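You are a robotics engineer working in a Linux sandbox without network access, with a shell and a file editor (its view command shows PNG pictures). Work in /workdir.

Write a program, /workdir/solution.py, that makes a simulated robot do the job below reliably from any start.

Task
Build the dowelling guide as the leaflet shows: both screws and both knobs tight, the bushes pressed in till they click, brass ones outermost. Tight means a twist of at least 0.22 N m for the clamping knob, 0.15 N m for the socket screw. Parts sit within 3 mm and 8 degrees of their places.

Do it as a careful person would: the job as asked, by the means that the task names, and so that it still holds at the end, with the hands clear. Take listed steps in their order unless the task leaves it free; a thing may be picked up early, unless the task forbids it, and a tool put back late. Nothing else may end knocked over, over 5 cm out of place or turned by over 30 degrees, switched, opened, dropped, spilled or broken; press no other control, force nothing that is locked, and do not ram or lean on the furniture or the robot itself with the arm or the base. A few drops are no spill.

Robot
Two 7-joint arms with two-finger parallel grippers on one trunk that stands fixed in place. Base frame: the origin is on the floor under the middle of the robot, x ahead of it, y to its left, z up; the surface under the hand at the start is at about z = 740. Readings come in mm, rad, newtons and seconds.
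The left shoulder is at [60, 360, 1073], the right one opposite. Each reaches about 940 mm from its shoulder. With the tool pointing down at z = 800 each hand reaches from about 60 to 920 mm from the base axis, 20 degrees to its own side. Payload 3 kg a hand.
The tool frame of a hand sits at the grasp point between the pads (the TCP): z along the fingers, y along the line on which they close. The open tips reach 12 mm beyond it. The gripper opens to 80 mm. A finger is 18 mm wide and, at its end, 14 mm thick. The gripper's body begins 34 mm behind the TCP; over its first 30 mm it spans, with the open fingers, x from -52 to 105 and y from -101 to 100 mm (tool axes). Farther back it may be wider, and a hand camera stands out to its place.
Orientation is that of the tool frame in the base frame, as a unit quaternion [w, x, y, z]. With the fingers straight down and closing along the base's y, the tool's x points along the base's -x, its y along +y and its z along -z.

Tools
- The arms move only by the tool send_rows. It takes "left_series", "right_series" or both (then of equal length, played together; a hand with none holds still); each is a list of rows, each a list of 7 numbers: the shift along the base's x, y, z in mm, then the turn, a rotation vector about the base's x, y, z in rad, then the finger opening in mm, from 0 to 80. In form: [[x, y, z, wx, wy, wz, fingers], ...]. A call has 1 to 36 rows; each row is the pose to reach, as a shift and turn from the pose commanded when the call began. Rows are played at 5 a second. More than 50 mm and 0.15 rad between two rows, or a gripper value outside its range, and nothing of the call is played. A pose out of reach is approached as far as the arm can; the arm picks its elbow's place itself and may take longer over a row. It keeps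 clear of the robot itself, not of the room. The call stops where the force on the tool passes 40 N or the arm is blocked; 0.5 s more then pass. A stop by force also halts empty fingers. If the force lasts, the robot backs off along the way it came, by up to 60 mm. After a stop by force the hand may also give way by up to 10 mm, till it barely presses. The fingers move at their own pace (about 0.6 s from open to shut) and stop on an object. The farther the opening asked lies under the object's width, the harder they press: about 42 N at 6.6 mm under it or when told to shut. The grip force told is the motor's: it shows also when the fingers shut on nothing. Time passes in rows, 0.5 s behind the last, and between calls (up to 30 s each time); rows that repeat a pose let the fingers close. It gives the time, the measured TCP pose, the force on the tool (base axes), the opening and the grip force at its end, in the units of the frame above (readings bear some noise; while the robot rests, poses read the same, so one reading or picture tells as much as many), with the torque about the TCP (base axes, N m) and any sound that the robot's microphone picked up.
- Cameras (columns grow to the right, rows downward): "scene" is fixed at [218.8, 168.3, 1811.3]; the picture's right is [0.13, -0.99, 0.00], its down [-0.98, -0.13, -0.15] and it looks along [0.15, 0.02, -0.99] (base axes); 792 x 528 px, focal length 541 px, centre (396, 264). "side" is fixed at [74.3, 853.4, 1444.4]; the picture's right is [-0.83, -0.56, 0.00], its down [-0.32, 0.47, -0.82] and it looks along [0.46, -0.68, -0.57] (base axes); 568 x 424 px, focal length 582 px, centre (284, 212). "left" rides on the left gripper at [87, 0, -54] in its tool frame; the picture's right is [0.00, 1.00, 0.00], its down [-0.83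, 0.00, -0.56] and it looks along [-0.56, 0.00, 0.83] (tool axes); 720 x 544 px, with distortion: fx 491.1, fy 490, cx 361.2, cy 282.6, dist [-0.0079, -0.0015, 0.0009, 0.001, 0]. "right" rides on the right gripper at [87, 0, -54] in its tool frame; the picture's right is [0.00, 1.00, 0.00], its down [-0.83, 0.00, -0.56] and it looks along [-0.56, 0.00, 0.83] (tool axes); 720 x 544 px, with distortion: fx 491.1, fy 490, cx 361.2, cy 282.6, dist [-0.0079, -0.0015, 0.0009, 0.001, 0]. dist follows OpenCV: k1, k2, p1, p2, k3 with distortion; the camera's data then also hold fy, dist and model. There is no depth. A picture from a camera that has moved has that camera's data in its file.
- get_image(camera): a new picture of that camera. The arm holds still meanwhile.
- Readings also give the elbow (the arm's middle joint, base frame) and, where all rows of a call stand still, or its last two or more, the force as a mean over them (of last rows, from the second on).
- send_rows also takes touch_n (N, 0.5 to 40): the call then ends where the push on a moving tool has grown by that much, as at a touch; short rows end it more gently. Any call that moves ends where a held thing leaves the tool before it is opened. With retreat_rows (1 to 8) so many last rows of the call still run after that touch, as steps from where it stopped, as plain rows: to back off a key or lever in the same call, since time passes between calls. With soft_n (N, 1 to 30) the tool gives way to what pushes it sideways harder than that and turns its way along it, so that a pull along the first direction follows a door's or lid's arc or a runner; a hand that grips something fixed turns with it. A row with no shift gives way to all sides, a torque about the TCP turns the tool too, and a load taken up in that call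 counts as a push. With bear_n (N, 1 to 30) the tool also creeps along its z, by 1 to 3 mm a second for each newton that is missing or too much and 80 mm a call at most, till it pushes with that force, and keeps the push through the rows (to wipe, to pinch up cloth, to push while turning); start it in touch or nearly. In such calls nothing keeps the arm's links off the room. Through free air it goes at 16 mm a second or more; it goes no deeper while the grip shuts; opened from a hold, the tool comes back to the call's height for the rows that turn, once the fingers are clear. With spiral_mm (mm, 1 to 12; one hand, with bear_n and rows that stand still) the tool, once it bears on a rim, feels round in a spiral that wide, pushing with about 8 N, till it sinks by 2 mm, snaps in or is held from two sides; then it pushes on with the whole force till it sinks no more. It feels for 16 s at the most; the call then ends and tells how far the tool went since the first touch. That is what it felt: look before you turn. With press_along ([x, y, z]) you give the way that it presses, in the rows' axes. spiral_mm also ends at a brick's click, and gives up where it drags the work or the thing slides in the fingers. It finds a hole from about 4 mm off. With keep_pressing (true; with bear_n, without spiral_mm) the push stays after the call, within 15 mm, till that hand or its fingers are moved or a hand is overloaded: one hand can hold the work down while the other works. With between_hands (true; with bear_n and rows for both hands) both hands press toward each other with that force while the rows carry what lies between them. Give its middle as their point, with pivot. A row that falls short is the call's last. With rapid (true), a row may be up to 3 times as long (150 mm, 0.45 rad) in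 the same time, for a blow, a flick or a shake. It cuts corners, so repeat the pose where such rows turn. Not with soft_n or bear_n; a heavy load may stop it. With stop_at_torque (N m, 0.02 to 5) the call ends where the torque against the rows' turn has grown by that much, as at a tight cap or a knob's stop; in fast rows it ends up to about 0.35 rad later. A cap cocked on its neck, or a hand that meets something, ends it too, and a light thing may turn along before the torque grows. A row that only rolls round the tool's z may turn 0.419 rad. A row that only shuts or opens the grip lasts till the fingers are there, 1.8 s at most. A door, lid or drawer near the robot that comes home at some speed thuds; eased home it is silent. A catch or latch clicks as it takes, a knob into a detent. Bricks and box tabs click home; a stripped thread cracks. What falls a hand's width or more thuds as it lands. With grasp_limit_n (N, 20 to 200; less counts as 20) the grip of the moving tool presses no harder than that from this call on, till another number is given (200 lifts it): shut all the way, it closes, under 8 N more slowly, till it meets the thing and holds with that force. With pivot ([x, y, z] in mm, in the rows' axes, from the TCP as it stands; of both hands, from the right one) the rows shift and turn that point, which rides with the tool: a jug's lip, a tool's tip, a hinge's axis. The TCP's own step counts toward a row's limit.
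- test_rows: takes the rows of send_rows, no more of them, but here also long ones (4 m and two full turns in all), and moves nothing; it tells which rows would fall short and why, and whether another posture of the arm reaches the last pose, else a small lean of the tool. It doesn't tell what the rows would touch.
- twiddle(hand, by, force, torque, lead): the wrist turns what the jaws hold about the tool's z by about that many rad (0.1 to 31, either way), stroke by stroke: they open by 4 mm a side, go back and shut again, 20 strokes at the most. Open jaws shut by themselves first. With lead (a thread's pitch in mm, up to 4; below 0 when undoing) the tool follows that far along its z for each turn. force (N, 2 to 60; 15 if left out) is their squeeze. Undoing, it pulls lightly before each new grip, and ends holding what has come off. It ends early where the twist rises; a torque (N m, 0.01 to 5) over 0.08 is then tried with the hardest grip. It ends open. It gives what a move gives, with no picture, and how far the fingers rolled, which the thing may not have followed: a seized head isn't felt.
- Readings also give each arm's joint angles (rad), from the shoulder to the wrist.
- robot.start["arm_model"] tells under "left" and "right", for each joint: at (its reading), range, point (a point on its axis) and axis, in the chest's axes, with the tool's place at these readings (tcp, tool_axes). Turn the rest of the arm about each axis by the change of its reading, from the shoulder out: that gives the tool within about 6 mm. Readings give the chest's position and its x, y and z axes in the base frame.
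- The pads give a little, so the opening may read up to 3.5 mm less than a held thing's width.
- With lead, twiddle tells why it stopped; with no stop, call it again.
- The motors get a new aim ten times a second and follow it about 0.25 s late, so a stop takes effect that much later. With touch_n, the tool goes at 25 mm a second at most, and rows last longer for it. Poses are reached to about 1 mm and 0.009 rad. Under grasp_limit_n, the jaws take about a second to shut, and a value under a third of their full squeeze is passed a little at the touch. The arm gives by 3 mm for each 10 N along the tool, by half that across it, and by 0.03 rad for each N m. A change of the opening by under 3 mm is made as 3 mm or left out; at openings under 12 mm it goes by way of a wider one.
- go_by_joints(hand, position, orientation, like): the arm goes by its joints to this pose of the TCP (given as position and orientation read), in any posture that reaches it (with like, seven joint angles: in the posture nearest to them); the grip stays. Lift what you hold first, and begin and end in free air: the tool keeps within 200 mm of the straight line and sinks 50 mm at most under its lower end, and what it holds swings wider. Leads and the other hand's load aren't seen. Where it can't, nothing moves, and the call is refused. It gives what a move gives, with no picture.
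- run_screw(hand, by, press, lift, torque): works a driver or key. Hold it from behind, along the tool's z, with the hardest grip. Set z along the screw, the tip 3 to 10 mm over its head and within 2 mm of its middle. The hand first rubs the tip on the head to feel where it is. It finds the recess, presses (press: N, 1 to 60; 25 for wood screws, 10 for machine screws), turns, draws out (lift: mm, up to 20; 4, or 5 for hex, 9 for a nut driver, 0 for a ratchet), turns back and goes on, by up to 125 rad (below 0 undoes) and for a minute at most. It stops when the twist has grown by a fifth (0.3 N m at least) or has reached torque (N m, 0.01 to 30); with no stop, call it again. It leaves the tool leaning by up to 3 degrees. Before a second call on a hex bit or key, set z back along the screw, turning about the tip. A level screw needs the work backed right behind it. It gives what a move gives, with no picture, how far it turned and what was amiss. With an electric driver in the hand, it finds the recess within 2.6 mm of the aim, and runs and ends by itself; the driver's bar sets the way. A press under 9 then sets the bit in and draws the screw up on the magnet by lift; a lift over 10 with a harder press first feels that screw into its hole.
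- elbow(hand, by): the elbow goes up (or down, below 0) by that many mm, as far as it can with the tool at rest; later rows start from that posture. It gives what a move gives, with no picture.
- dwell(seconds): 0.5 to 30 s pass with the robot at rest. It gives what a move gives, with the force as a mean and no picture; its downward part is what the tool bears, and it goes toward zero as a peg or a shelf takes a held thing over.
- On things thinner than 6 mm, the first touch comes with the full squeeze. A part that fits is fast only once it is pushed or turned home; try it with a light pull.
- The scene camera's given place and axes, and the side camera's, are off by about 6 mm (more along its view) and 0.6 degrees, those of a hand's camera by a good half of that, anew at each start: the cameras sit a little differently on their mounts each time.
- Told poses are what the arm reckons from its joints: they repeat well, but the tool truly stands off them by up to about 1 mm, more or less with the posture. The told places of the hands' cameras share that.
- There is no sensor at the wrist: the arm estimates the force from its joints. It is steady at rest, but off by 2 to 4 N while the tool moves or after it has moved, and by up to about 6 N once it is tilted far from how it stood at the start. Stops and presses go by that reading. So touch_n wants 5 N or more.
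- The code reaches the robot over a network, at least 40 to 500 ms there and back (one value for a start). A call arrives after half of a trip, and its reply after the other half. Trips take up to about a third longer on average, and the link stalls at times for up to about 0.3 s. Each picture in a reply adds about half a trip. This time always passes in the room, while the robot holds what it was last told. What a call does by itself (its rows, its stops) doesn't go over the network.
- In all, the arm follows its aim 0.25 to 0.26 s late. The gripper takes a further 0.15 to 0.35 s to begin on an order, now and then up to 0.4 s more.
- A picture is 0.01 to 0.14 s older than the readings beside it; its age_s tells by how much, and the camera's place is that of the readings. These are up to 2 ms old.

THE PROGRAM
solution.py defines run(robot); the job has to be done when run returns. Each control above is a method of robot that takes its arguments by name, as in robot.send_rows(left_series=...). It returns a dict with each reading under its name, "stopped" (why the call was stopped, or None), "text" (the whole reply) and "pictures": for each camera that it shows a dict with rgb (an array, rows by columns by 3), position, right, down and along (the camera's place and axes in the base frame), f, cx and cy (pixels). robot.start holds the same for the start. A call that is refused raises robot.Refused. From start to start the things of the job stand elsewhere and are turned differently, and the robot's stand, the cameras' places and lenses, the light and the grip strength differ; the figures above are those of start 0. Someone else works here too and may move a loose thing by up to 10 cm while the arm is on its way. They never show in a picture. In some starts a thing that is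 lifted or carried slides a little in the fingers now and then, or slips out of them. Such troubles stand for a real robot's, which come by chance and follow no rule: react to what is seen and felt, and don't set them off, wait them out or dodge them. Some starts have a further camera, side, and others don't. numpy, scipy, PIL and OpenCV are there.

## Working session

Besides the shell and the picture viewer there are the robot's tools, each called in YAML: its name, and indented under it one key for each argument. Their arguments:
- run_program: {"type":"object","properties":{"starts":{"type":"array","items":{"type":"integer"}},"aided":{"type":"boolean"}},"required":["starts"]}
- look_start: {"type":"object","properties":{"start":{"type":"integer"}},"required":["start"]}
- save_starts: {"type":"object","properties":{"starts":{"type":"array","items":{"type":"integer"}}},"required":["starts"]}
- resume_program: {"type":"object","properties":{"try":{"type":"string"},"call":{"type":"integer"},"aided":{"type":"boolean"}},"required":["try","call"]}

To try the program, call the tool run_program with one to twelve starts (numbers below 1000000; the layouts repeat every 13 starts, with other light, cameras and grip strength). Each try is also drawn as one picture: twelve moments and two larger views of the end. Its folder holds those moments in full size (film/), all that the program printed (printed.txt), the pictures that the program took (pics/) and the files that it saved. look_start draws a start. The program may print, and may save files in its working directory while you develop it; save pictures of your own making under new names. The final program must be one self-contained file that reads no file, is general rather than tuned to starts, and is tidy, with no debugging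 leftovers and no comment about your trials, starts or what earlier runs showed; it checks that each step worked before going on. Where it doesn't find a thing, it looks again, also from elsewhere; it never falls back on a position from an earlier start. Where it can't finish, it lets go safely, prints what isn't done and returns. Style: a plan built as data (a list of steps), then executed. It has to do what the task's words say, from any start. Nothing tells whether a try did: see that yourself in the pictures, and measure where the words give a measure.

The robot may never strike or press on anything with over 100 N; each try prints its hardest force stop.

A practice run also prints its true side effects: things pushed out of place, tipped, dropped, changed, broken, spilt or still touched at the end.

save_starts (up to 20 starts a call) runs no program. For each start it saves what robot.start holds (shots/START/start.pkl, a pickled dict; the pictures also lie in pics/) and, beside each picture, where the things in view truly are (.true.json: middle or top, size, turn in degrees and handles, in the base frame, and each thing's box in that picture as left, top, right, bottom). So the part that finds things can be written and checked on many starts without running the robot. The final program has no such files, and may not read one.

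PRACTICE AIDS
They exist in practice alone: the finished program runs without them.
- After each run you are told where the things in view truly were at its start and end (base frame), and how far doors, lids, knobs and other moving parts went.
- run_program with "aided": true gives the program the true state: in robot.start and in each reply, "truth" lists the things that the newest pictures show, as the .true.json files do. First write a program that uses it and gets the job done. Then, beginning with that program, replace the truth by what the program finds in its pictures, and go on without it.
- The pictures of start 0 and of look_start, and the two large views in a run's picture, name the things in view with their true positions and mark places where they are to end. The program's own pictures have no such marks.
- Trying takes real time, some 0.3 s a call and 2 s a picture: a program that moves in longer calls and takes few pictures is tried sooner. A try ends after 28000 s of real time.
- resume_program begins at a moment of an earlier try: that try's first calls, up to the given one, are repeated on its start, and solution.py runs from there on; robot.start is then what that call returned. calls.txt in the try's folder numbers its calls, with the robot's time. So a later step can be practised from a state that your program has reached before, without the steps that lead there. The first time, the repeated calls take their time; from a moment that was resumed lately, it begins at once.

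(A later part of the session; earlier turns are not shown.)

```bash
cd /workdir; cat src/j_cell.py
```

```text
# ---------------------------------------------------------------- the robot at its work place

CRUISE = TABLE + 112    # the fingers, and what they carry, travel above this level
AWKWARD = 100           # the cost of a grip that is taken only if there is no other way
ACROSS_GRAIN = turn(Z, 40) @ X  # stereo needs its baseline slanted to the grain of the wood


@dataclass(frozen=True)
class Seat:
    """Where a part goes, in the frame of its anchor. It is guided over the last `entry` mm of its way down, and
    in once it is within `play` of the place. The hand may lean by `lean` degrees, and lets go `drop` mm early.
    From the place it may be screwed down by `thread` mm."""
    kind: Kind
    anchor: Kind
    place: tuple
    entry: float
    play: float = 3.0
    lean: float = 23.0
    drop: float = 0.0
    thread: float = 0.0
    yaw: float = None

    def pose(self, world):
        return world.the(self.anchor).pose @ Pose(self.place, turn(Z, self.yaw or 0))

    def goals(self, world, rise=0.0):
        pose = self.pose(world).shifted((self.drop + rise) * Z)
        return [pose @ likeness for likeness in self.kind.likenesses()] if self.yaw is None else [pose]


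def nearest_turn(poses, pose):
    return max(poses, key=lambda other: np.trace(other.R @ pose.R.T))


def swept(hand, start, end, opening=0):
    """The points that a hand and its load pass through between two poses."""
    points = np.vstack([BODY_SKIN, finger_skin(0, round(max(hand.width, opening)))[::3]])
    if hand.load:
        points = np.vstack([points, hand.grasp(hand.load.shape.sample)])
    return np.array([pose(points) for pose in [start] + hand.between(start, end, 16)])


class Cell:
    """Looks, moves, takes things and puts them down."""

    def __init__(self, robot):
        readings = dict(robot.start)
        self.hands = [Hand(robot, readings, name) for name in ("left", "right")]
        self.world, self.centre, self.surveys = World(), None, 0
        self.shunned = []   # closing directions of the grips that failed in this step

    @property
    def clicked(self):
        return any(hand.clicked for hand in self.hands)

    def other(self, hand):
        return self.hands[hand is self.hands[0]]

    def relief(self, *without):
        return self.world.relief(*without, *(hand.load for hand in self.hands))

    # ------------------------------------------------------------ moving

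    def together(self, *goals):
        """Move both hands at once, high above the table."""
        paths = [hand.between(hand.pose, goal, 45) for hand, goal in zip(self.hands, goals)]
        count = max(map(len, paths)) + 1
        for first in range(0, count, 36):
            rows = {hand.name + "_series": hand.rows((path + path[-1:] * count)[first:min(count, first + 36)])
                    for hand, path in zip(self.hands, paths)}
            if self.hands[0].call("send_rows", **rows)["stopped"]:
                raise Trouble("a hand met something on its way")

    def route(self, hand, goal, opening=0):
        """Legs that lead up, across at a level that clears everything, and down to the goal."""
        relief, start = self.relief(), hand.pose
        for level in np.arange(CRUISE, CRUISE + 300, 8):
            up, across = (Pose((*pose.p[:2], max(pose.p[2], level)), pose.R) for pose in (start, goal))
            points = swept(hand, up, across, opening)
            if points[..., 2].min() >= CRUISE and relief.gap(points, 12).min() > 10:
                return [(up, 25), (across, 42), (goal, 12)]
        raise Trouble(f"the {hand.name} hand has no free way")

    def rest(self, hand, afresh=False):
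        """Send a hand home, and have its arm unwind there if need be."""
        if not near(hand.pose, hand.home, 30, 20):
            legs = self.route(hand, hand.home)
            hand.go(*legs[:3 if hand.reaches(legs) else 1])
        if afresh or hand.wound_up or not near(hand.pose, hand.home, 30, 20):
            hand.unwind()

    def park(self):
        for hand in sorted(self.hands, key=lambda hand: -hand.pose.p[2]):
            self.rest(hand)

    def travel(self, hand, goal, opening=None, then=(), alone=True):
        """Go to the goal, if the arm can get there and on through the poses `then`."""
        if alone:
            self.rest(self.other(hand))
        for afresh in (False, True):
            if afresh:
                self.rest(hand, afresh)
            up, *legs = self.route(hand, goal, opening or 0)
            if hand.reaches([up, *legs, *((pose, 25) for pose in then)]):
                break
        else:
            hand.barred += [goal, *then]
            raise OutOfReach(f"the {hand.name} hand cannot get to its place")
        if opening is None:
            return hand.go(up, *legs)
        if up[0].p[2] > hand.pose.p[2] + 1:
            hand.go(up)
        hand.opening = opening
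        hand.go(*legs)

    # ------------------------------------------------------------ looking

    def find_plate(self, views):
        """The rough pose of the blue plate, from views that all show it."""
        points = np.pad(Relief.ground_plan(2), ((0, 0), (0, 0), (0, 1)), constant_values=TABLE + 22)
        share = np.mean([view.sees(points) * BLUE.match(view.tints(points)) for view in views], axis=0) ** 2
        for clarity, cell, yaw in peaks(share, 1, 40, 208, 1):
            if clarity > 0.15:
                return Pose(points[cell] - 10 * Z, turn(Z, yaw))
        return None

    def calibrate(self):
        """Work out, from views of the blue plate, how each camera sits and how the two arms' readings differ."""
        for hand in self.hands:
            hand.opening = 20.0
        for x, y in ((0, 0), (0, 130), (0, -130), (90, 0), (-60, 0)):
            self.together(*(Pose((390 + x, y + 200 * hand.side, 1100), turn(Z, -35 * hand.side) @ turn(Y, 5) @ DOWN)
                            for hand in self.hands))
            firsts = [hand.look() for hand in self.hands]
            if rough := self.find_plate(firsts):
                break
        else:
            raise Trouble("the blue plate is not to be seen")
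        plates, slack = [], (20, 20, 0.1, 0.01, 0.01, 5)
        for hand, first in zip(self.hands, firsts):
            views = []
            for ahead, aside, distance, yaw, lean in ((0, 0, 230, 50, 5), (20, 0, 250, 0, 30), (-20, 130, 320, -20, 22),
                                                      (40, 0, 240, -90, 0), (40, 0, 250, -140, 25)):
                pose = viewpoint(rough.p + (ahead, aside * hand.side, 10), distance, yaw * hand.side, lean)
                self.together(*(pose if one is hand else one.home for one in self.hands))
                views.append(hand.look())
            plate = self.find_plate(views) or rough
            plate = fit(PLATE.shape, plate, views, slack, (28, 20, 14, 10, 6, 4, 3, 2), calibrate=True)
            first.remount(views[0].mount)
            plate = fit(PLATE.shape, plate, views + [first], slack, (8, 6, 4, 3, 2, 2, 2), calibrate=True)
            if np.mean([agreement(PLATE.shape, plate, [view]) for view in views]) < 0.6:
                raise Trouble(f"the {hand.name} camera's views of the plate do not agree")
            border = plate(lattice((-45, -35, 35), np.arange(-100, 101, 10), [0]).reshape(-1, 3))
            hand.mount = first.mount
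            hand.white = hand.white + np.median(np.vstack([view.tints(border[view.sees(border)]) for view in views]), axis=0)[:2]
            plates.append(plate.p)
        for hand, place in zip(self.hands, plates):
            hand.bias = hand.bias + np.mean(plates, axis=0) - place
        self.centre = np.mean(plates, axis=0) + 58 * X

    def photograph(self):
        """Pairs of views that cover the work place and the leaflets. Each time they are from elsewhere."""
        self.park()
        slant, shift = ((0, 0), (30, 25), (-30, -25), (-12, 40))[self.surveys % 4]
        self.surveys += 1
        pairs = []
        for hand in self.hands[::-1]:
            hand.opening = 20.0
            for target, *aim in (((10 + 110 * hand.side + shift, 0, 0), 350, slant, 18 - 4 * hand.side),
                                 ((300, 150, 100), 400, 0, -18), ((120 + shift, 190, 0), 350, slant, 14),
                                 ((-100 + shift, 190, 0), 350, slant, 22)):
                pose = viewpoint(self.centre + np.multiply(target, (1, hand.side, 1)), *aim)
                across = unit(np.cross((pose @ CAMERA).axis, ACROSS_GRAIN))
                pairs.append([])
                for step in (-25, 25):
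                    self.together(*(pose.shifted(step * across) if one is hand else one.home for one in self.hands))
                    pairs[-1].append(hand.look())
        return pairs

    def survey(self, *needed):
        """See where everything is: from above, then from close by where in doubt. Again if needed kinds are missing."""
        world = self.world
        if self.centre is None:
            self.calibrate()
        for _ in range(3):
            survey = Survey(world, self.centre, self.photograph())
            doubts = survey.run()
            for kind in world.missing():
                for thing in [thing for thing in doubts if thing.kind is kind and world.vacant(kind, thing.pose)][:3]:
                    if kind in world.missing() and self.inspect(thing, SURE) and world.vacant(kind, thing.pose):
                        world.add(kind, thing.pose)
            survey.mark_clutter()
            self.centre = next((board.pose.p + 12 * Z for board in world.all(BOARD)), self.centre)
            missing = [kind.name for kind in world.missing() if kind in (BOARD, BASE, *needed)]
            if not missing:
                return
        raise Trouble("not to be found: " + ", ".join(missing))

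    def refit(self, thing, views):
        """Correct a thing's pose from new views. Tells whether they show it."""
        kind, others = self.world.looks(thing.kind), self.world.beside(thing)
        flat = min(thing.pose.tilt, 180 - thing.pose.tilt) < 0.5 or thing.seated
        slack, best = (3, 3, 0.01, 0.01, 0.01, 5) if flat else (1.5, 1.5, 0.2, 1, 1, 3), (0, None)
        for doubt, reaches in ((0, (10, 6, 4, 3, 2)), (0.12, (30, 22, 15, 10, 6, 4, 3, 2))):
            if best[0] < (SURE if kind.grips else 0.6):
                pose = fit(kind.shape, thing.pose, views, slack, reaches, others)
                best = likeliest([best, (merit(kind, pose, views, others) - doubt, pose)])
        seen = best[0] > (FAIR if best[1] and not kind.grips and near(best[1], thing.pose, 2.5, 2) else LIKELY)
        if seen:
            self.world.update(thing, best[1])
        return seen

    def refit_seat(self, seat, view):
        """Correct the pose of what the seat is in. Tells whether the view shows it."""
        kinds = dict.fromkeys((STAND if seat.anchor is STAND else BASE, seat.anchor))
        return any([self.refit(self.world.the(kind), [view]) for kind in kinds])

    def refit_load(self, hand, *views):
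        """Correct where the load sits in the fingers, if enough of it shows."""
        thing, best = hand.load, (0, None)
        others = self.world.beside(thing) + [hand.as_obstacle()] * (len(views) > 1)
        if sum(len(outline(thing.shape, thing.pose, view, others)[0]) for view in views) < 24:
            return
        firm = (0.4, 0.4, 1, 1.5, 4, 1.5) if thing.kind.grips[0].thin else (0.25, 0.2, 1, 0.3, 2, 0.3)
        for doubt, slide, slack in ((0, 0, firm), (0.06, 0, (0.4, 0.4, 1, 4, 4, 3)), (0.15, 4, firm), (0.15, -3, firm), (0.15, 8, firm)):
            if best[0] < SURE:
                pose = fit(thing.shape, thing.pose.shifted(-slide * Z), views, slack,
                           (14, 10, 6, 4, 3, 3) if slide else (10, 6, 4, 3, 3), others, hand.pose.R)
                best = likeliest([best, (merit(thing.kind, pose, views, others) - doubt, pose)])
        if best[0] < 0.6 * LIKELY:
            raise Trouble(f"the {thing.kind.name} does not sit in the fingers as it should")
        thing.pose, hand.grasp = best[1], hand.pose.inv() @ best[1]

    def viewpoints(self, hand, place):
        """Poses from which a hand can see a place from different sides."""
        relief, found = self.relief(), []
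        for off in (100, 0, -100):
            poses = (viewpoint(place, distance, hand.mid_yaw(place) + off + more, lean)
                     for distance in (190, 230, 280, 340) for lean in (4, 20, -12) for more in (0, 25, -25))
            found += islice((pose for pose in poses if hand.effort(pose) < 9 and has_room(relief, pose.R, pose.p, 0, 80, 10, 15)), 1)
        return found

    def inspect(self, thing, least=LIKELY):
        """Work out a thing's pose anew from close views. Tells whether it is still about where it was."""
        world, views = self.world, []
        kind, place, others = world.looks(thing.kind), thing.pose(thing.kind.landmark), world.beside(thing)
        plans = [(hand, self.viewpoints(hand, place)) for hand in self.hands]
        hand, poses = min(plans, key=lambda plan: sum(plan[0].effort(pose) - 20 for pose in plan[1]))
        for pose in poses:
            self.travel(hand, pose, None if hand.load else 30)
            views.append(hand.look())
        if not views:
            return False
        ground = world.relief(thing, *(other for other in others if other.kind.grips and not other.seated))
        best = settle(kind, thing.pose, views, ground, others)
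        for tilts in (kind.tilts, kind.all_tilts):
            if best[0] < SURE + 0.1:
                best = likeliest([best, search(kind, place, thing.pose.yaw, tilts, views, ground, others)])
        if best[0] > least:
            world.update(thing, best[1])
        return best[0] > least

    # ------------------------------------------------------------ taking

    def plan_pick(self, thing, seat=None):
        """The best grip on a thing: one that puts it in the seat, or lets the other hand take over, or sets it aside."""
        relief, goals, kind = self.relief(thing), seat and seat.goals(self.world, -1.2), thing.kind
        takes = cache(lambda hand: straight_takes(relief, self.other(hand), kind, goals))
        if not kind.period and 1 < thing.pose.tilt < 179:
            across = unit(np.cross(Z, thing.pose.axis))
            thing.pose = Pose(thing.pose.p, np.column_stack([across, np.cross(thing.pose.axis, across), thing.pose.axis]))

        def off_axis(R):
            return min(angle(R[:, 2], -Z), angle(R[:, 2], Z) if kind.flips else 180)

        routes = ((0, lambda R: off_axis(R) <= seat.lean, lambda hand, held, width: putting(relief, hand, goals, held, width, seat.lean).cost),
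                  (30, lambda R: angle(R[:, 2], -Z) > 72 or kind.flips, lambda hand, held, width: passing(hand, held, width, takes(hand)).cost),
                  (70, lambda R: True, lambda hand, held, width: 0.1 * off_axis(held.R)))
        best = Move(200)
        for toll, wanted, onward in routes if seat else routes[-1:]:
            if toll < best.cost:
                move = picking(relief, self.hands, thing, wanted, onward, self.shunned, best.cost - toll)
                best = replace(move, cost=move.cost + toll) if move.tool else best
        return best

    def plan_drag(self, thing):
        """The best way to slide a thing to where it can be taken. Small loose parts in the way go along."""
        small = [other for other in self.world.beside(thing) if other.kind.tumbles and not other.seated]
        fixed, relief, best = self.relief(thing, *small), self.relief(thing), (np.inf,)
        ways = sorted(drags(fixed, relief, self.hands, thing), key=lambda way: way[0] - 0.3 * np.linalg.norm(way[3]))
        for cost, hand, tool, shift in ways[:24]:
            moved = Thing(thing.kind, thing.pose.shifted(shift))
            bumps = relief.gap(moved.pose(moved.shape.sample), 1) < fixed.gap(moved.pose(moved.shape.sample), 1) - 2
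            cost, bound = cost + 15 * bumps, 60 - 0.3 * np.linalg.norm(shift)
            cost += picking(fixed if bumps else relief, self.hands, moved, lambda R: True, lambda *_: 0, (),
                            min(bound, best[0] - cost)).cost
            if cost < best[0] - 0.01:
                best = cost, hand, tool, shift
        return best[1:]

    def make_room(self, thing):
        """Take away a small part that lies beside a thing."""
        gaps = {other: np.linalg.norm(other.middle - thing.middle) - thing.shape.radius
                for other in self.world.beside(thing) if other.kind.tumbles and not other.seated}
        for other in sorted(gaps, key=gaps.get):
            if gaps[other] < 70 and self.plan_pick(other).tool:
                return self.set_aside(self.pick(lambda: [other]))
        raise Trouble(f"the {thing.kind.name} lies where the fingers cannot get at it")

    def drag(self, hand, tool, shift):
        self.travel(hand, tool.shifted(60 * Z), 0, [tool, tool.shifted(shift)])
        hand.go((tool.shifted(40 * Z), 8))
        hand.feel(tool.shifted(-4 * Z), 6, 4)
        pressed = hand.pose.shifted(-2.5 * Z)
        hand.play([pressed] * 2 + hand.between(pressed, pressed.shifted(shift), 4) + [pressed.shifted(shift)], touch_n=25)
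        hand.go((hand.pose.shifted(8 * Z), 4), (hand.pose.shifted(40 * Z), 10))

    def close_on(self, hand, thing, move):
        """Shut the fingers, which stand about at the move's pose, and check what they find."""
        hand.fingers(0)
        if not move.width - 4.5 < hand.width < move.width + 1.5:
            found = hand.width
            hand.fingers(move.opening)
            raise Trouble(f"the fingers shut to {found:.1f} mm on the {thing.kind.name}")
        off = hand.pose.inv()(move.tool.p) * (1, 0, 1)
        hand.load, hand.grasp, hand.load_width = thing, Pose(off) @ move.held.inv(), hand.width

    def first_choice(self, things, seat):
        """The first of the things that can be taken well, or else the one that can be taken best, and the move."""
        plans = []
        for thing in things:
            if all(move.cost > AWKWARD for _, move in plans):
                plans.append((thing, self.plan_pick(thing, seat)))
        return min(plans, key=lambda plan: plan[1].cost)

    def approach(self, choice, seat):
        """Bring a hand over a thing of the choice, which is freed first if it is hemmed in, and see that it still lies
        there. Tells the thing and the move that takes it."""
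        inspected = []
        for trial in range(10):
            thing, move = self.first_choice(choice(), seat)
            if thing not in inspected and (thing.pose.tilt > 0.5 or move.cost > AWKWARD or self.shunned):
                inspected.append(thing)
                if not self.inspect(thing):
                    raise Trouble(f"the {thing.kind.name} is no longer where it was")
            elif move.cost > AWKWARD and (trial < 5 or not move.tool) and (plan := self.plan_drag(thing)):
                self.drag(*plan)
                self.survey(thing.kind)
                inspected.clear()
            elif not move.tool:
                self.make_room(thing)
                inspected.clear()
            else:
                was = thing.pose
                self.travel(move.hand, backed(move.tool, 42), move.opening, [move.tool, move.tool.shifted(60 * Z)])
                if not self.refit(thing, [move.hand.look()]):
                    raise Trouble(f"the {thing.kind.name} is no longer where it was")
                if np.linalg.norm(thing.middle - was(thing.shape.middle)) < 3:
                    return thing, replace(move, tool=thing.pose @ was.inv() @ move.tool)
        raise Trouble(f"the {thing.kind.name} does not keep still")

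    def pick(self, choice, seat=None):
        """Take one of the things that choice() lists. Tells the hand that holds it."""
        thing, move = self.approach(choice, seat)
        hand = move.hand
        self.shunned.append(move.tool.R[:, 1])
        hand.go((backed(move.tool, 30), 8))
        if hand.feel(backed(move.tool, -move.sink)):
            if not near(hand.pose, backed(move.tool, -move.sink / 2), 3 + move.sink / 2):
                raise Trouble(f"the fingers met something on their way to the {thing.kind.name}")
            hand.play([hand.pose.shifted(0.4 * Z)])
        self.close_on(hand, thing, move)
        self.lift(hand)
        self.refit_load(hand, hand.look())
        self.shunned.pop()
        return hand

    def lift(self, hand):
        """Raise the load and, where there is room, bring it in from the table's edge, over which it could be lost."""
        relief, clear = self.relief(), hand.pose.shifted(24 * Z)
        inward = np.clip(self.centre[0] - 90 - clear.p[0], 0, 70)
        *goals, straight = (clear.shifted(26 * Z + share * inward * X) for share in (1, 0.5, 0))
        goal = next((goal for goal in goals if relief.gap(swept(hand, clear, goal), 8).min() > 4), straight)
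        hand.go((clear, 6), (goal, 13))

    def hand_over(self, giver, take):
        """Pass the giver's load to the other hand."""
        thing, taker = giver.load, take.hand
        given = take.tool @ take.held.inv() @ giver.grasp.inv()
        self.travel(giver, given, then=[backed(given, 150)])
        view = giver.look()
        self.travel(taker, backed(take.tool, 150), take.opening, [take.tool], alone=False)
        try:
            taker.go((backed(take.tool, 70), 25), (backed(take.tool, 50), 10))
            self.refit_load(giver, view, taker.look())
            take.tool = thing.pose @ take.held
            taker.go((backed(take.tool, 28), 8))
            if taker.feel(take.tool) and not near(taker.pose, take.tool, 2.5):
                raise Trouble(f"the hands met in passing the {thing.kind.name}")
            self.close_on(taker, thing, take)
        except Trouble:
            taker.go((backed(taker.pose, 150), 15))
            raise
        giver.load = None
        giver.fingers(giver.width + 13)
        giver.go((backed(giver.pose, 30), 10), (backed(giver.pose, 150), 30))
        self.rest(giver)
        self.refit_load(taker, taker.look())

    def plan_put(self, hand, seat):
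        return putting(self.relief(), hand, seat.goals(self.world, 1), hand.grasp.inv(), round(hand.load_width + 1), seat.lean + 7)

    def spares(self, seat):
        """The loose things that go to the seat, the nearest first."""
        if not self.world.loose(seat.kind):
            self.survey(seat.kind)
        place = seat.pose(self.world).p
        return sorted(self.world.loose(seat.kind), key=lambda thing: np.linalg.norm(thing.middle - place))

    def fetch(self, seat):
        """Get a part into a hand such that it can be put at the seat. Tells that hand."""
        for _ in range(6):
            hand = next((hand for hand in self.hands if hand.load), None) or self.pick(lambda: self.spares(seat), seat)
            if self.plan_put(hand, seat).tool:
                return hand
            takes = straight_takes(self.relief(), self.other(hand), seat.kind, seat.goals(self.world, -1.2))
            take = passing(hand, hand.grasp.inv(), round(hand.load_width + 1), takes)
            if take.tool:
                self.hand_over(hand, take)
            else:
                self.set_aside(hand, seat)
        raise Trouble(f"no grip on the {seat.kind.name} will put it in place")

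    # ------------------------------------------------------------ putting

    def let_go(self, hand, opening):
        hand.load = None
        hand.fingers(opening)
        hand.go((hand.pose.shifted(15 * Z), 8), (hand.pose.shifted(45 * Z), 15))

    def lay_downs(self, hand):
        """Moves that lay the load down in a way that it will stay, first where the board has the most room."""
        kind, relief, board = hand.load.kind, self.relief(), self.world.the(BOARD).pose
        level = board.p[2] + 12
        room = cv2.distanceTransform((np.abs(relief.at(Relief.ground_plan()) - level) < 1).astype(np.uint8), cv2.DIST_L2, 3)
        places = board(lattice(np.arange(-140, 101, 20), np.arange(-210, 211, 20), [12]).reshape(-1, 3))
        places = sorted(places, key=lambda p: 0.03 * np.linalg.norm(p - hand.load.middle) - min(room[Relief.cells(p)], 55))
        straight = Pose(R=DOWN @ hand.grasp.R)
        tilt = next((tilt for tilt in kind.tilts + (180,) * kind.flips if abs(tilt - straight.tilt) < 48), straight.tilt)
        rest = swing(straight.axis, turn(Z, heading(straight.axis)) @ turn(Y, tilt) @ Z) @ straight.R
        lowest = np.vstack([kind.shape.sample, hand.grasp.inv()(finger_skin(round(hand.width), round(hand.width) + 12))])
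        for k, place in enumerate(places[:150]):
            poses = [Pose(place - R @ kind.shape.middle, R) for R in (turn(Z, yaw) @ rest for yaw in range(k % 6 * 15, 360, 90))]
            poses = [pose.shifted((level + 3 - pose(lowest)[:, 2].min()) * Z) for pose in poses]
            poses = [pose for pose in poses if relief.gap(pose(kind.shape.sample), 10) > 2]
            if (move := putting(relief, hand, poses, hand.grasp.inv(), round(hand.load_width + 1), 48)).tool:
                yield move

    def set_aside(self, hand, seat=None):
        """Lay the load down, if possible where it can be taken again in a way that gets it to the seat."""
        moves = list(islice(self.lay_downs(hand), 12 if seat else 1))
        if not moves:
            raise Trouble(f"there is no room to lay the {hand.load.kind.name} down")
        laid = (Thing(hand.load.kind, move.tool.shifted(-3 * Z) @ hand.grasp) for move in moves)
        move = next((move for move, thing in zip(moves, laid) if seat and self.plan_pick(thing, seat).cost < 70), moves[0])
        self.travel(hand, move.tool.shifted(20 * Z), then=[move.tool])
        hand.feel(move.tool.shifted(-8 * Z))
        self.let_go(hand, move.opening)

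    def aim_at(self, hand, seat, clearance):
        """Bring the load over the seat, by sight, to that height above its entry. Tells the move that seats it."""
        world, move = self.world, self.plan_put(hand, seat)
        if not move.tool:
            raise Trouble(f"the {seat.kind.name} has shifted in the fingers")
        self.travel(hand, move.tool.shifted(max(CRUISE - seat.pose(world).p[2], seat.entry + 25) * Z), then=[move.tool])
        for look in range(4):
            view, before = hand.look(), move.tool
            self.refit_load(hand, view)
            hidden = look and seat.kind is BAR
            if not hidden and not self.refit_seat(seat, view) and look == 0:
                raise Trouble(f"the {seat.anchor.name} is no longer where it was")
            move.tool = nearest_turn(seat.goals(world), hand.load.pose) @ hand.grasp.inv()
            over = move.tool.shifted((seat.entry + clearance) * Z)
            hand.go(*[(Pose((*over.p[:2], hand.pose.p[2]), over.R), 10)] * (look == 0), (over, 10))
            if look and near(move.tool, before, 1.5):
                break
        return move

    def lower(self, hand, seat):
        """Let the load down into the seat, feeling round where it catches. Tells the opening that frees it."""
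        for _ in range(3):
            move = self.aim_at(hand, seat, 5)
            level, caught = move.tool.p[2], np.inf
            hand.feel(move.tool.shifted(-(0 if seat.drop else 2) * Z))
            for spiral in (False, True, False, True, False):
                if hand.pose.p[2] <= level + seat.play or spiral and hand.pose.p[2] > caught - 1:
                    break
                if spiral:
                    caught = hand.pose.p[2]
                    hand.play([hand.pose] * 3, bear_n=10, spiral_mm=3, press_along=[0, 0, -1])
                else:
                    hand.feel(Pose((*hand.pose.p[:2], level - 1), hand.pose.R), force=10)
            if hand.pose.p[2] <= level + seat.play:
                return move.opening
            hand.go((Pose((*hand.pose.p[:2], level + seat.entry + 12), hand.pose.R), 5))
        raise Trouble(f"the {seat.kind.name} does not go in")
```

```bash
cd /workdir; cat src/e_kinds.py src/f_world.py
```

```text
# ---------------------------------------------------------------- the things of the job

TABLE = 740.0


@dataclass(frozen=True)
class Paint:
    """A colour as View.tints tells it."""
    red: float
    yellow: float
    spread: float
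    darkest: float = -9.0
    brightest: float = 9.0

    def match(self, tints):
        off = np.hypot(tints[..., 0] - self.red, 0.6 * (tints[..., 1] - self.yellow)) / self.spread
        within = np.minimum(tints[..., 2] - self.darkest, self.brightest - tints[..., 2])
        return np.exp(-0.5 * off ** 2) * np.clip(0.5 + within / 0.5, 0, 1)


@dataclass(frozen=True)
class Spot:
    """What gives a thing away from above: a patch of its colour at a height over the ground, maybe only as a bump."""
    width: float
    length: float
    height: float = 10
    bump: bool = False


@dataclass(frozen=True)
class Grip:
    """A stretch from level low to level high that is `width` wide between two faces `span` long (0: it is round).
    The jaws may close from any of the sides (degrees about the thing's axis), or along the axis if there are
    none, and at any of the slides along the thing's length."""
    width: float
    low: float
    high: float
    sides: tuple = tuple(range(0, 360, 15))
    span: float = 0.0
    slides: tuple = (0,)

    @property
    def thin(self):
        """Too thin for the pads to set it square."""
        return self.high - self.low < 4


@dataclass(frozen=True, eq=False)
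class Kind:
    """A shape stands on its origin, its long side along y. `clarity` is the share of its edges that pictures
    usually show. It looks the same after `period` degrees (0: it is round) and, if it `flips`, upside down.
    On level ground it rests at one of the tilts; if it `tumbles`, it may lean on an edge at any."""
    name: str
    shape: Shape
    clarity: float
    paint: Paint
    spots: list
    count: int = 1
    period: float = 180
    flips: bool = False
    tilts: tuple = (0,)
    tumbles: bool = False
    grips: tuple = ()

    @property
    def all_tilts(self):
        return np.arange(0, 91 if self.flips else 181, 15) if self.tumbles else self.tilts

    @property
    def landmark(self):
        """The point by which it is found."""
        return 101 * Z if self is KEY else self.shape.middle

    def likenesses(self):
        """The turns that leave it looking the same."""
        ends = [Pose()] + [Pose(2 * self.shape.middle, turn(Y, 180))] * self.flips
        return [Pose(R=turn(Z, spin)) @ end for end in ends for spin in np.arange(0, 360, self.period or 15)]


PLY, BIRCH, WOOD = Paint(0, 0, 0.035), Paint(0, 0, 0.08, -0.9), Paint(0.115, 0.105, 0.045)
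METAL, CHROME = Paint(-0.085, -0.21, 0.06, -0.9), Paint(-0.09, -0.22, 0.07, -1.2)
CHARCOAL, BLACK = Paint(-0.07, -0.19, 0.08, -1.9, -0.55), Paint(-0.01, -0.07, 0.14, brightest=-0.85)
BLUE, RED, YELLOW = Paint(-0.82, -0.81, 0.3), Paint(0.7, 0.18, 0.2), Paint(0.16, 0.7, 0.17)
ANY_COLOUR = Paint(0, 0, 9)


def bush(name, bore, paint):
    shape = Shape(1.5, Prism(circle(7), 0, 10, [circle(bore)], 0.8), Prism(circle(9.9), 10, 19.8, [circle(bore)], 0.8))
    return Kind(name, shape, 0.76, paint, [Spot(20, 20, 16)], count=2, period=0, tilts=(0, 180), tumbles=True,
                grips=(Grip(19.8, 10.5, 19.3), Grip(14, 0.5, 9.5)))


BOARD = Kind("work board", Shape(8, Prism(oblong(370, 500), 0, 3), Prism(oblong(330, 490), 3, 12)),
             0.8, PLY, [Spot(330, 490)])
BASE = Kind("base", Shape(3, Prism(oblong(92, 216), 0, 23, [circle(4.2, 28, y) for y in (-46, 46)]),
                          Prism(oblong(92, 216), 23, 26, [oblong(23, 141, 28)]),
                          *(Prism(circle(4, -20, y), 26, 72, rounding=1) for y in (-86, 86))),
            0.72, WOOD, [Spot(92, 216, 24)], period=360)
STAND = Kind("stand", Shape(3, Prism(oblong(48, 168), 0, 22, [circle(4.4, 0, -68.5), circle(4.4, 0, -23.5), circle(3.7, 0, 65)])),
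             0.75, WOOD, [Spot(48, 168, 24)], period=360)
REST = Kind("washer rest", Shape(3, Prism(oblong(32, 100), 0, 4), Prism(oblong(12, 100), 4, 14)),
            0.65, WOOD, [Spot(32, 100)])
PLATE = Kind("guide plate", Shape(3, Prism(oblong(40, 208), 0, 10, [circle(7.1, 0, y) for y in (-54, -18, 18, 54)]
                                           + [circle(4.3, 0, y) for y in (-86, 86)])),
             0.85, BLUE, [Spot(40, 208)], grips=(Grip(40, 0, 10, (0, 180), 20, (0, -36, 36)),))
BAR = Kind("stop bar", Shape(3, Prism(oblong(22, 140), 0, 18, [circle(4.4, 0, y) for y in (-46, 46)], 0.4)),
           0.7, METAL, [Spot(22, 140, 16)], flips=True, tilts=(0, 90),
           grips=(Grip(22, 0, 18, (0, 180), 20, tuple(range(-60, 61, 15))),))
KEY = Kind("hex key", Shape(2, Prism(circle(3.2, lobes=0.25), 0, 90), Prism(rounded(16, 56, 5.2), 90, 112, rounding=5.2)),
           0.73, RED, [Spot(16, 56, 90), Spot(16, 56)], tilts=(0, 87), grips=(Grip(16, 95, 107, (0, 180), 20), Grip(6.4, 55, 85)))
KNOB = Kind("knob", Shape(2, Prism(circle(9.1), 0, 13, [circle(4)], 0.5), Prism(circle(17.7, lobes=2.95), 13, 26, (), 1.5)),
            0.78, CHARCOAL, [Spot(36, 36, 24)], count=2, period=60, tilts=(0, 180), tumbles=True,
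            grips=(Grip(37.6, 14, 25, tuple(range(30, 360, 60)), 18), Grip(18.2, 0.5, 12.5)))
SCREW = Kind("socket screw", Shape(1.5, Prism(circle(4), 0, 24, (), 2.1), Prism(circle(6.5), 24, 32, [circle(3.2)], 0.5)),
             0.7, BLACK, [Spot(10, 32, 6)], count=2, period=0, tilts=(84,), tumbles=True,
             grips=(Grip(13, 24.5, 31.5), Grip(8, 1, 23), Grip(32, 0, 32, (), 7)))
WASHER = Kind("washer", Shape(1.5, Prism(circle(12), 0, 2, [circle(4.4)], 0.3)),
              0.82, METAL, [Spot(24, 24, 3)], count=2, period=0, flips=True, tumbles=True, grips=(Grip(24, 0, 2),))
SPACER = Kind("spacer", Shape(2, Prism(oblong(30, 30), 0, 22, [circle(4.4)], 0.3)),
              0.86, BIRCH, [Spot(33, 33, 22, bump=True)], count=2, period=90, flips=True, tumbles=True,
              grips=(Grip(30, 0, 22, (0, 90, 180, 270), 30),))
BRASS, STEEL = bush("brass bush", 4, YELLOW), bush("steel bush", 5, CHROME)
KINDS = (BOARD, BASE, STAND, REST, PLATE, BAR, KEY, KNOB, BRASS, WASHER, STEEL, SCREW, SPACER)


@dataclass(eq=False)
class Thing:
    kind: Kind
    pose: Pose
    seated: bool = False

    @property
    def shape(self):
        return self.kind.shape

    @property
    def middle(self):
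        return self.pose(self.shape.middle)


# ---------------------------------------------------------------- the work place

SCAN_FOCAL = 420.0  # px, of the pictures as redrawn for stereo


class Relief:
    """The height of everything on the table, in cells of 1 mm."""
    CORNER, SIZE = np.array([60, -620]), (860, 1240)

    def __init__(self, heights=None):
        self.heights = np.full(self.SIZE, TABLE, np.float32) if heights is None else heights.copy()
        self.swollen = {0: self.heights}

    @classmethod
    def cells(cls, points):
        return tuple(np.clip(points[..., k] - cls.CORNER[k] + 0.5, 0, cls.SIZE[k] - 1).astype(np.intp) for k in (0, 1))

    @classmethod
    def ground_plan(cls, step=1):
        return lattice(np.arange(0, cls.SIZE[0], step), np.arange(0, cls.SIZE[1], step)) + cls.CORNER.astype(float)

    def add(self, points):
        np.maximum.at(self.heights, self.cells(points), points[:, 2].astype(np.float32))

    def at(self, points, margin=1):
        """The greatest height within the margin of each point."""
        if margin not in self.swollen:
            self.swollen[margin] = cv2.dilate(self.heights, disc(margin))
        return self.swollen[margin][self.cells(points)]

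    def gap(self, points, margin):
        return (points[..., 2] - self.at(points, margin)).min(-1)


def disc(radius):
    offsets = np.arange(-int(radius + 0.5), int(radius + 0.5) + 1)
    return (np.linalg.norm(lattice(offsets, offsets), axis=2) <= radius + 0.5).astype(np.uint8)


def stereo(a, b):
    """Points on the surfaces that two views, side by side, both show."""
    right = unit(b.pose.p - a.pose.p)
    if right @ a.pose.R[:, 0] < 0:
        return stereo(b, a)
    down = unit(np.cross(a.pose.axis, right))
    pixels = lattice(np.arange(a.width), np.arange(a.width))[..., ::-1]
    rays = (pixels - a.width / 2) / SCAN_FOCAL @ (right, down) + np.cross(right, down)
    least, span, textures, seen = 24, 96, [], []
    for view in (a, b):
        points = view.pose.p + 400 * rays
        level = np.log(view.colours(view.project(points)) + 12)
        level = np.pad(level - cv2.GaussianBlur(level, (0, 0), 6), ((0, 0), (least + span, 0), (0, 0)))
        textures.append(np.clip(128 + 400 * level, 0, 255).astype(np.uint8))
        seen.append(view.sees(points, 2))
    matcher = cv2.StereoSGBM_create(least, span, 5, P1=600, P2=2400, disp12MaxDiff=1, uniquenessRatio=12,
                                    speckleWindowSize=120, speckleRange=1, mode=cv2.STEREO_SGBM_MODE_SGBM_3WAY)
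    parallax = matcher.compute(*textures)[:, least + span:] / 16
    column = np.round(pixels[..., 0] - parallax).astype(int)
    good = (parallax > least + 1) & seen[0] & (column >= 0) & seen[1][pixels[..., 1], np.clip(column, 0, a.width - 1)]
    return a.pose.p + rays[good] * (SCAN_FOCAL * np.linalg.norm(b.pose.p - a.pose.p) / parallax[good, None])


def consensus(clouds):
    """The heights on which most of the clouds of points agree, specks left out."""
    layers = np.full((len(clouds), Relief.SIZE[0] // 2, Relief.SIZE[1] // 2), np.nan, np.float32)
    for layer, points in zip(layers, clouds):
        points = points[(points[:, 2] > TABLE - 12) & (points[:, 2] < TABLE + 330)]
        np.fmax.at(layer, tuple(cell // 2 for cell in Relief.cells(points)), points[:, 2].astype(np.float32))
    middle = np.maximum(np.isfinite(layers).sum(0) - 1, 0) // 2
    heights = np.nan_to_num(np.take_along_axis(np.sort(layers, 0), middle[None], 0)[0], nan=TABLE)
    return cv2.morphologyEx(cv2.medianBlur(heights, 3), cv2.MORPH_OPEN, disc(2)).repeat(2, 0).repeat(2, 1)


def leaning_sheets(points):
    """The heights of the flat sheets that stand leaning away from the robot, such as the leaflets."""
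    plan, random, heights = Relief.ground_plan(), np.random.default_rng(0), Relief().heights
    left = points[points[:, 2] > TABLE + 50][::10]
    while len(left) > 2000:
        corners = left[random.integers(len(left), size=(400, 3))]
        normals = unit(np.cross(corners[:, 1] - corners[:, 0], corners[:, 2] - corners[:, 0]))
        on = max((np.abs((left - p) @ n) < 3 for p, n in zip(corners[:, 0], normals) if abs(n[0]) > 0.75 and n[0] * n[2] < -0.25),
                 key=np.sum, default=np.zeros(1))
        if on.sum() < 2000:
            break
        middle, normal = left[on].mean(0), np.linalg.eigh(np.cov(left[on].T))[1][:, 0]
        density = ndimage.uniform_filter(np.bincount(Relief.cells(left[on])[1], minlength=Relief.SIZE[1]) * 1.0, 30)
        stretches = ndimage.label(density > 0.2 * density.max())[0]
        span = ndimage.binary_dilation(stretches == stretches[density.argmax()], iterations=8)
        heights = np.maximum(heights, span * np.minimum(middle[2] - (plan - middle[:2]) @ normal[:2] / normal[2], TABLE + 330))
        left = left[~span[Relief.cells(left)[1]]]
    return heights.astype(np.float32)


class World:
    """The things of the job as last seen, and the clutter round them."""

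    def __init__(self):
        self.things, self.lost = [], []
        self.clutter = Relief().heights

    def all(self, kind):
        return [thing for thing in self.things if thing.kind is kind]

    def the(self, kind):
        return self.all(kind)[0]

    def loose(self, kind):
        return [thing for thing in self.all(kind) if not thing.seated]

    def missing(self):
        return [kind for kind in KINDS if len(self.all(kind)) < kind.count]

    def placed(self):
        """What is seated has no known place while the base is lost."""
        return [thing for thing in self.things if self.all(BASE) or not thing.seated]

    def beside(self, thing=None):
        """The things that may hide this one."""
        return [other for other in self.placed() if other is not thing and other.kind is not BOARD
                and not (other.seated and thing and thing.kind is BASE)]

    def looks(self, kind):
        """The kind as it now looks: the base with all that is seated on it."""
        riders = [thing for thing in self.things if thing.seated]
        if kind is not BASE or not riders:
            return kind
        local = next(thing for thing in self.things + self.lost if thing.kind is BASE).pose.inv()
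        prisms = [prism.placed(local @ thing.pose) for thing in riders for prism in thing.shape.prisms]
        return replace(BASE, shape=Shape(3, *BASE.shape.prisms, *prisms), clarity=0.7, paint=ANY_COLOUR,
                       spots=[Spot(92, 216, 24, bump=True)])

    def relief(self, *without):
        relief = Relief(self.clutter)
        for thing in self.placed():
            if thing not in without:
                relief.add(thing.pose(thing.shape.skin))
        return relief

    def ground(self):
        """The relief of all that a loose part may rest on."""
        return self.relief(*(thing for thing in self.things if thing.kind.grips and not thing.seated))

    def vacant(self, kind, pose):
        points = pose(kind.shape.sample) + 2 * Z
        return all(other.shape.contains(other.pose.inv()(points)).mean() < 0.2
                   and np.linalg.norm(other.middle - pose(kind.shape.middle)) > 7 for other in self.beside())

    def lose(self, thing):
        self.things.remove(thing)
        self.lost.append(thing)

    def add(self, kind, pose):
        thing = next((thing for thing in self.lost if thing.kind is kind), Thing(kind, pose))
        self.lost = [other for other in self.lost if other is not thing]
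        self.update(thing, pose)
        self.things.append(thing)

    def update(self, thing, pose):
        """What is seated goes with the base."""
        if thing.kind is BASE:
            for rider in self.things:
                if rider.seated:
                    rider.pose = pose @ thing.pose.inv() @ rider.pose
        thing.pose = pose
```

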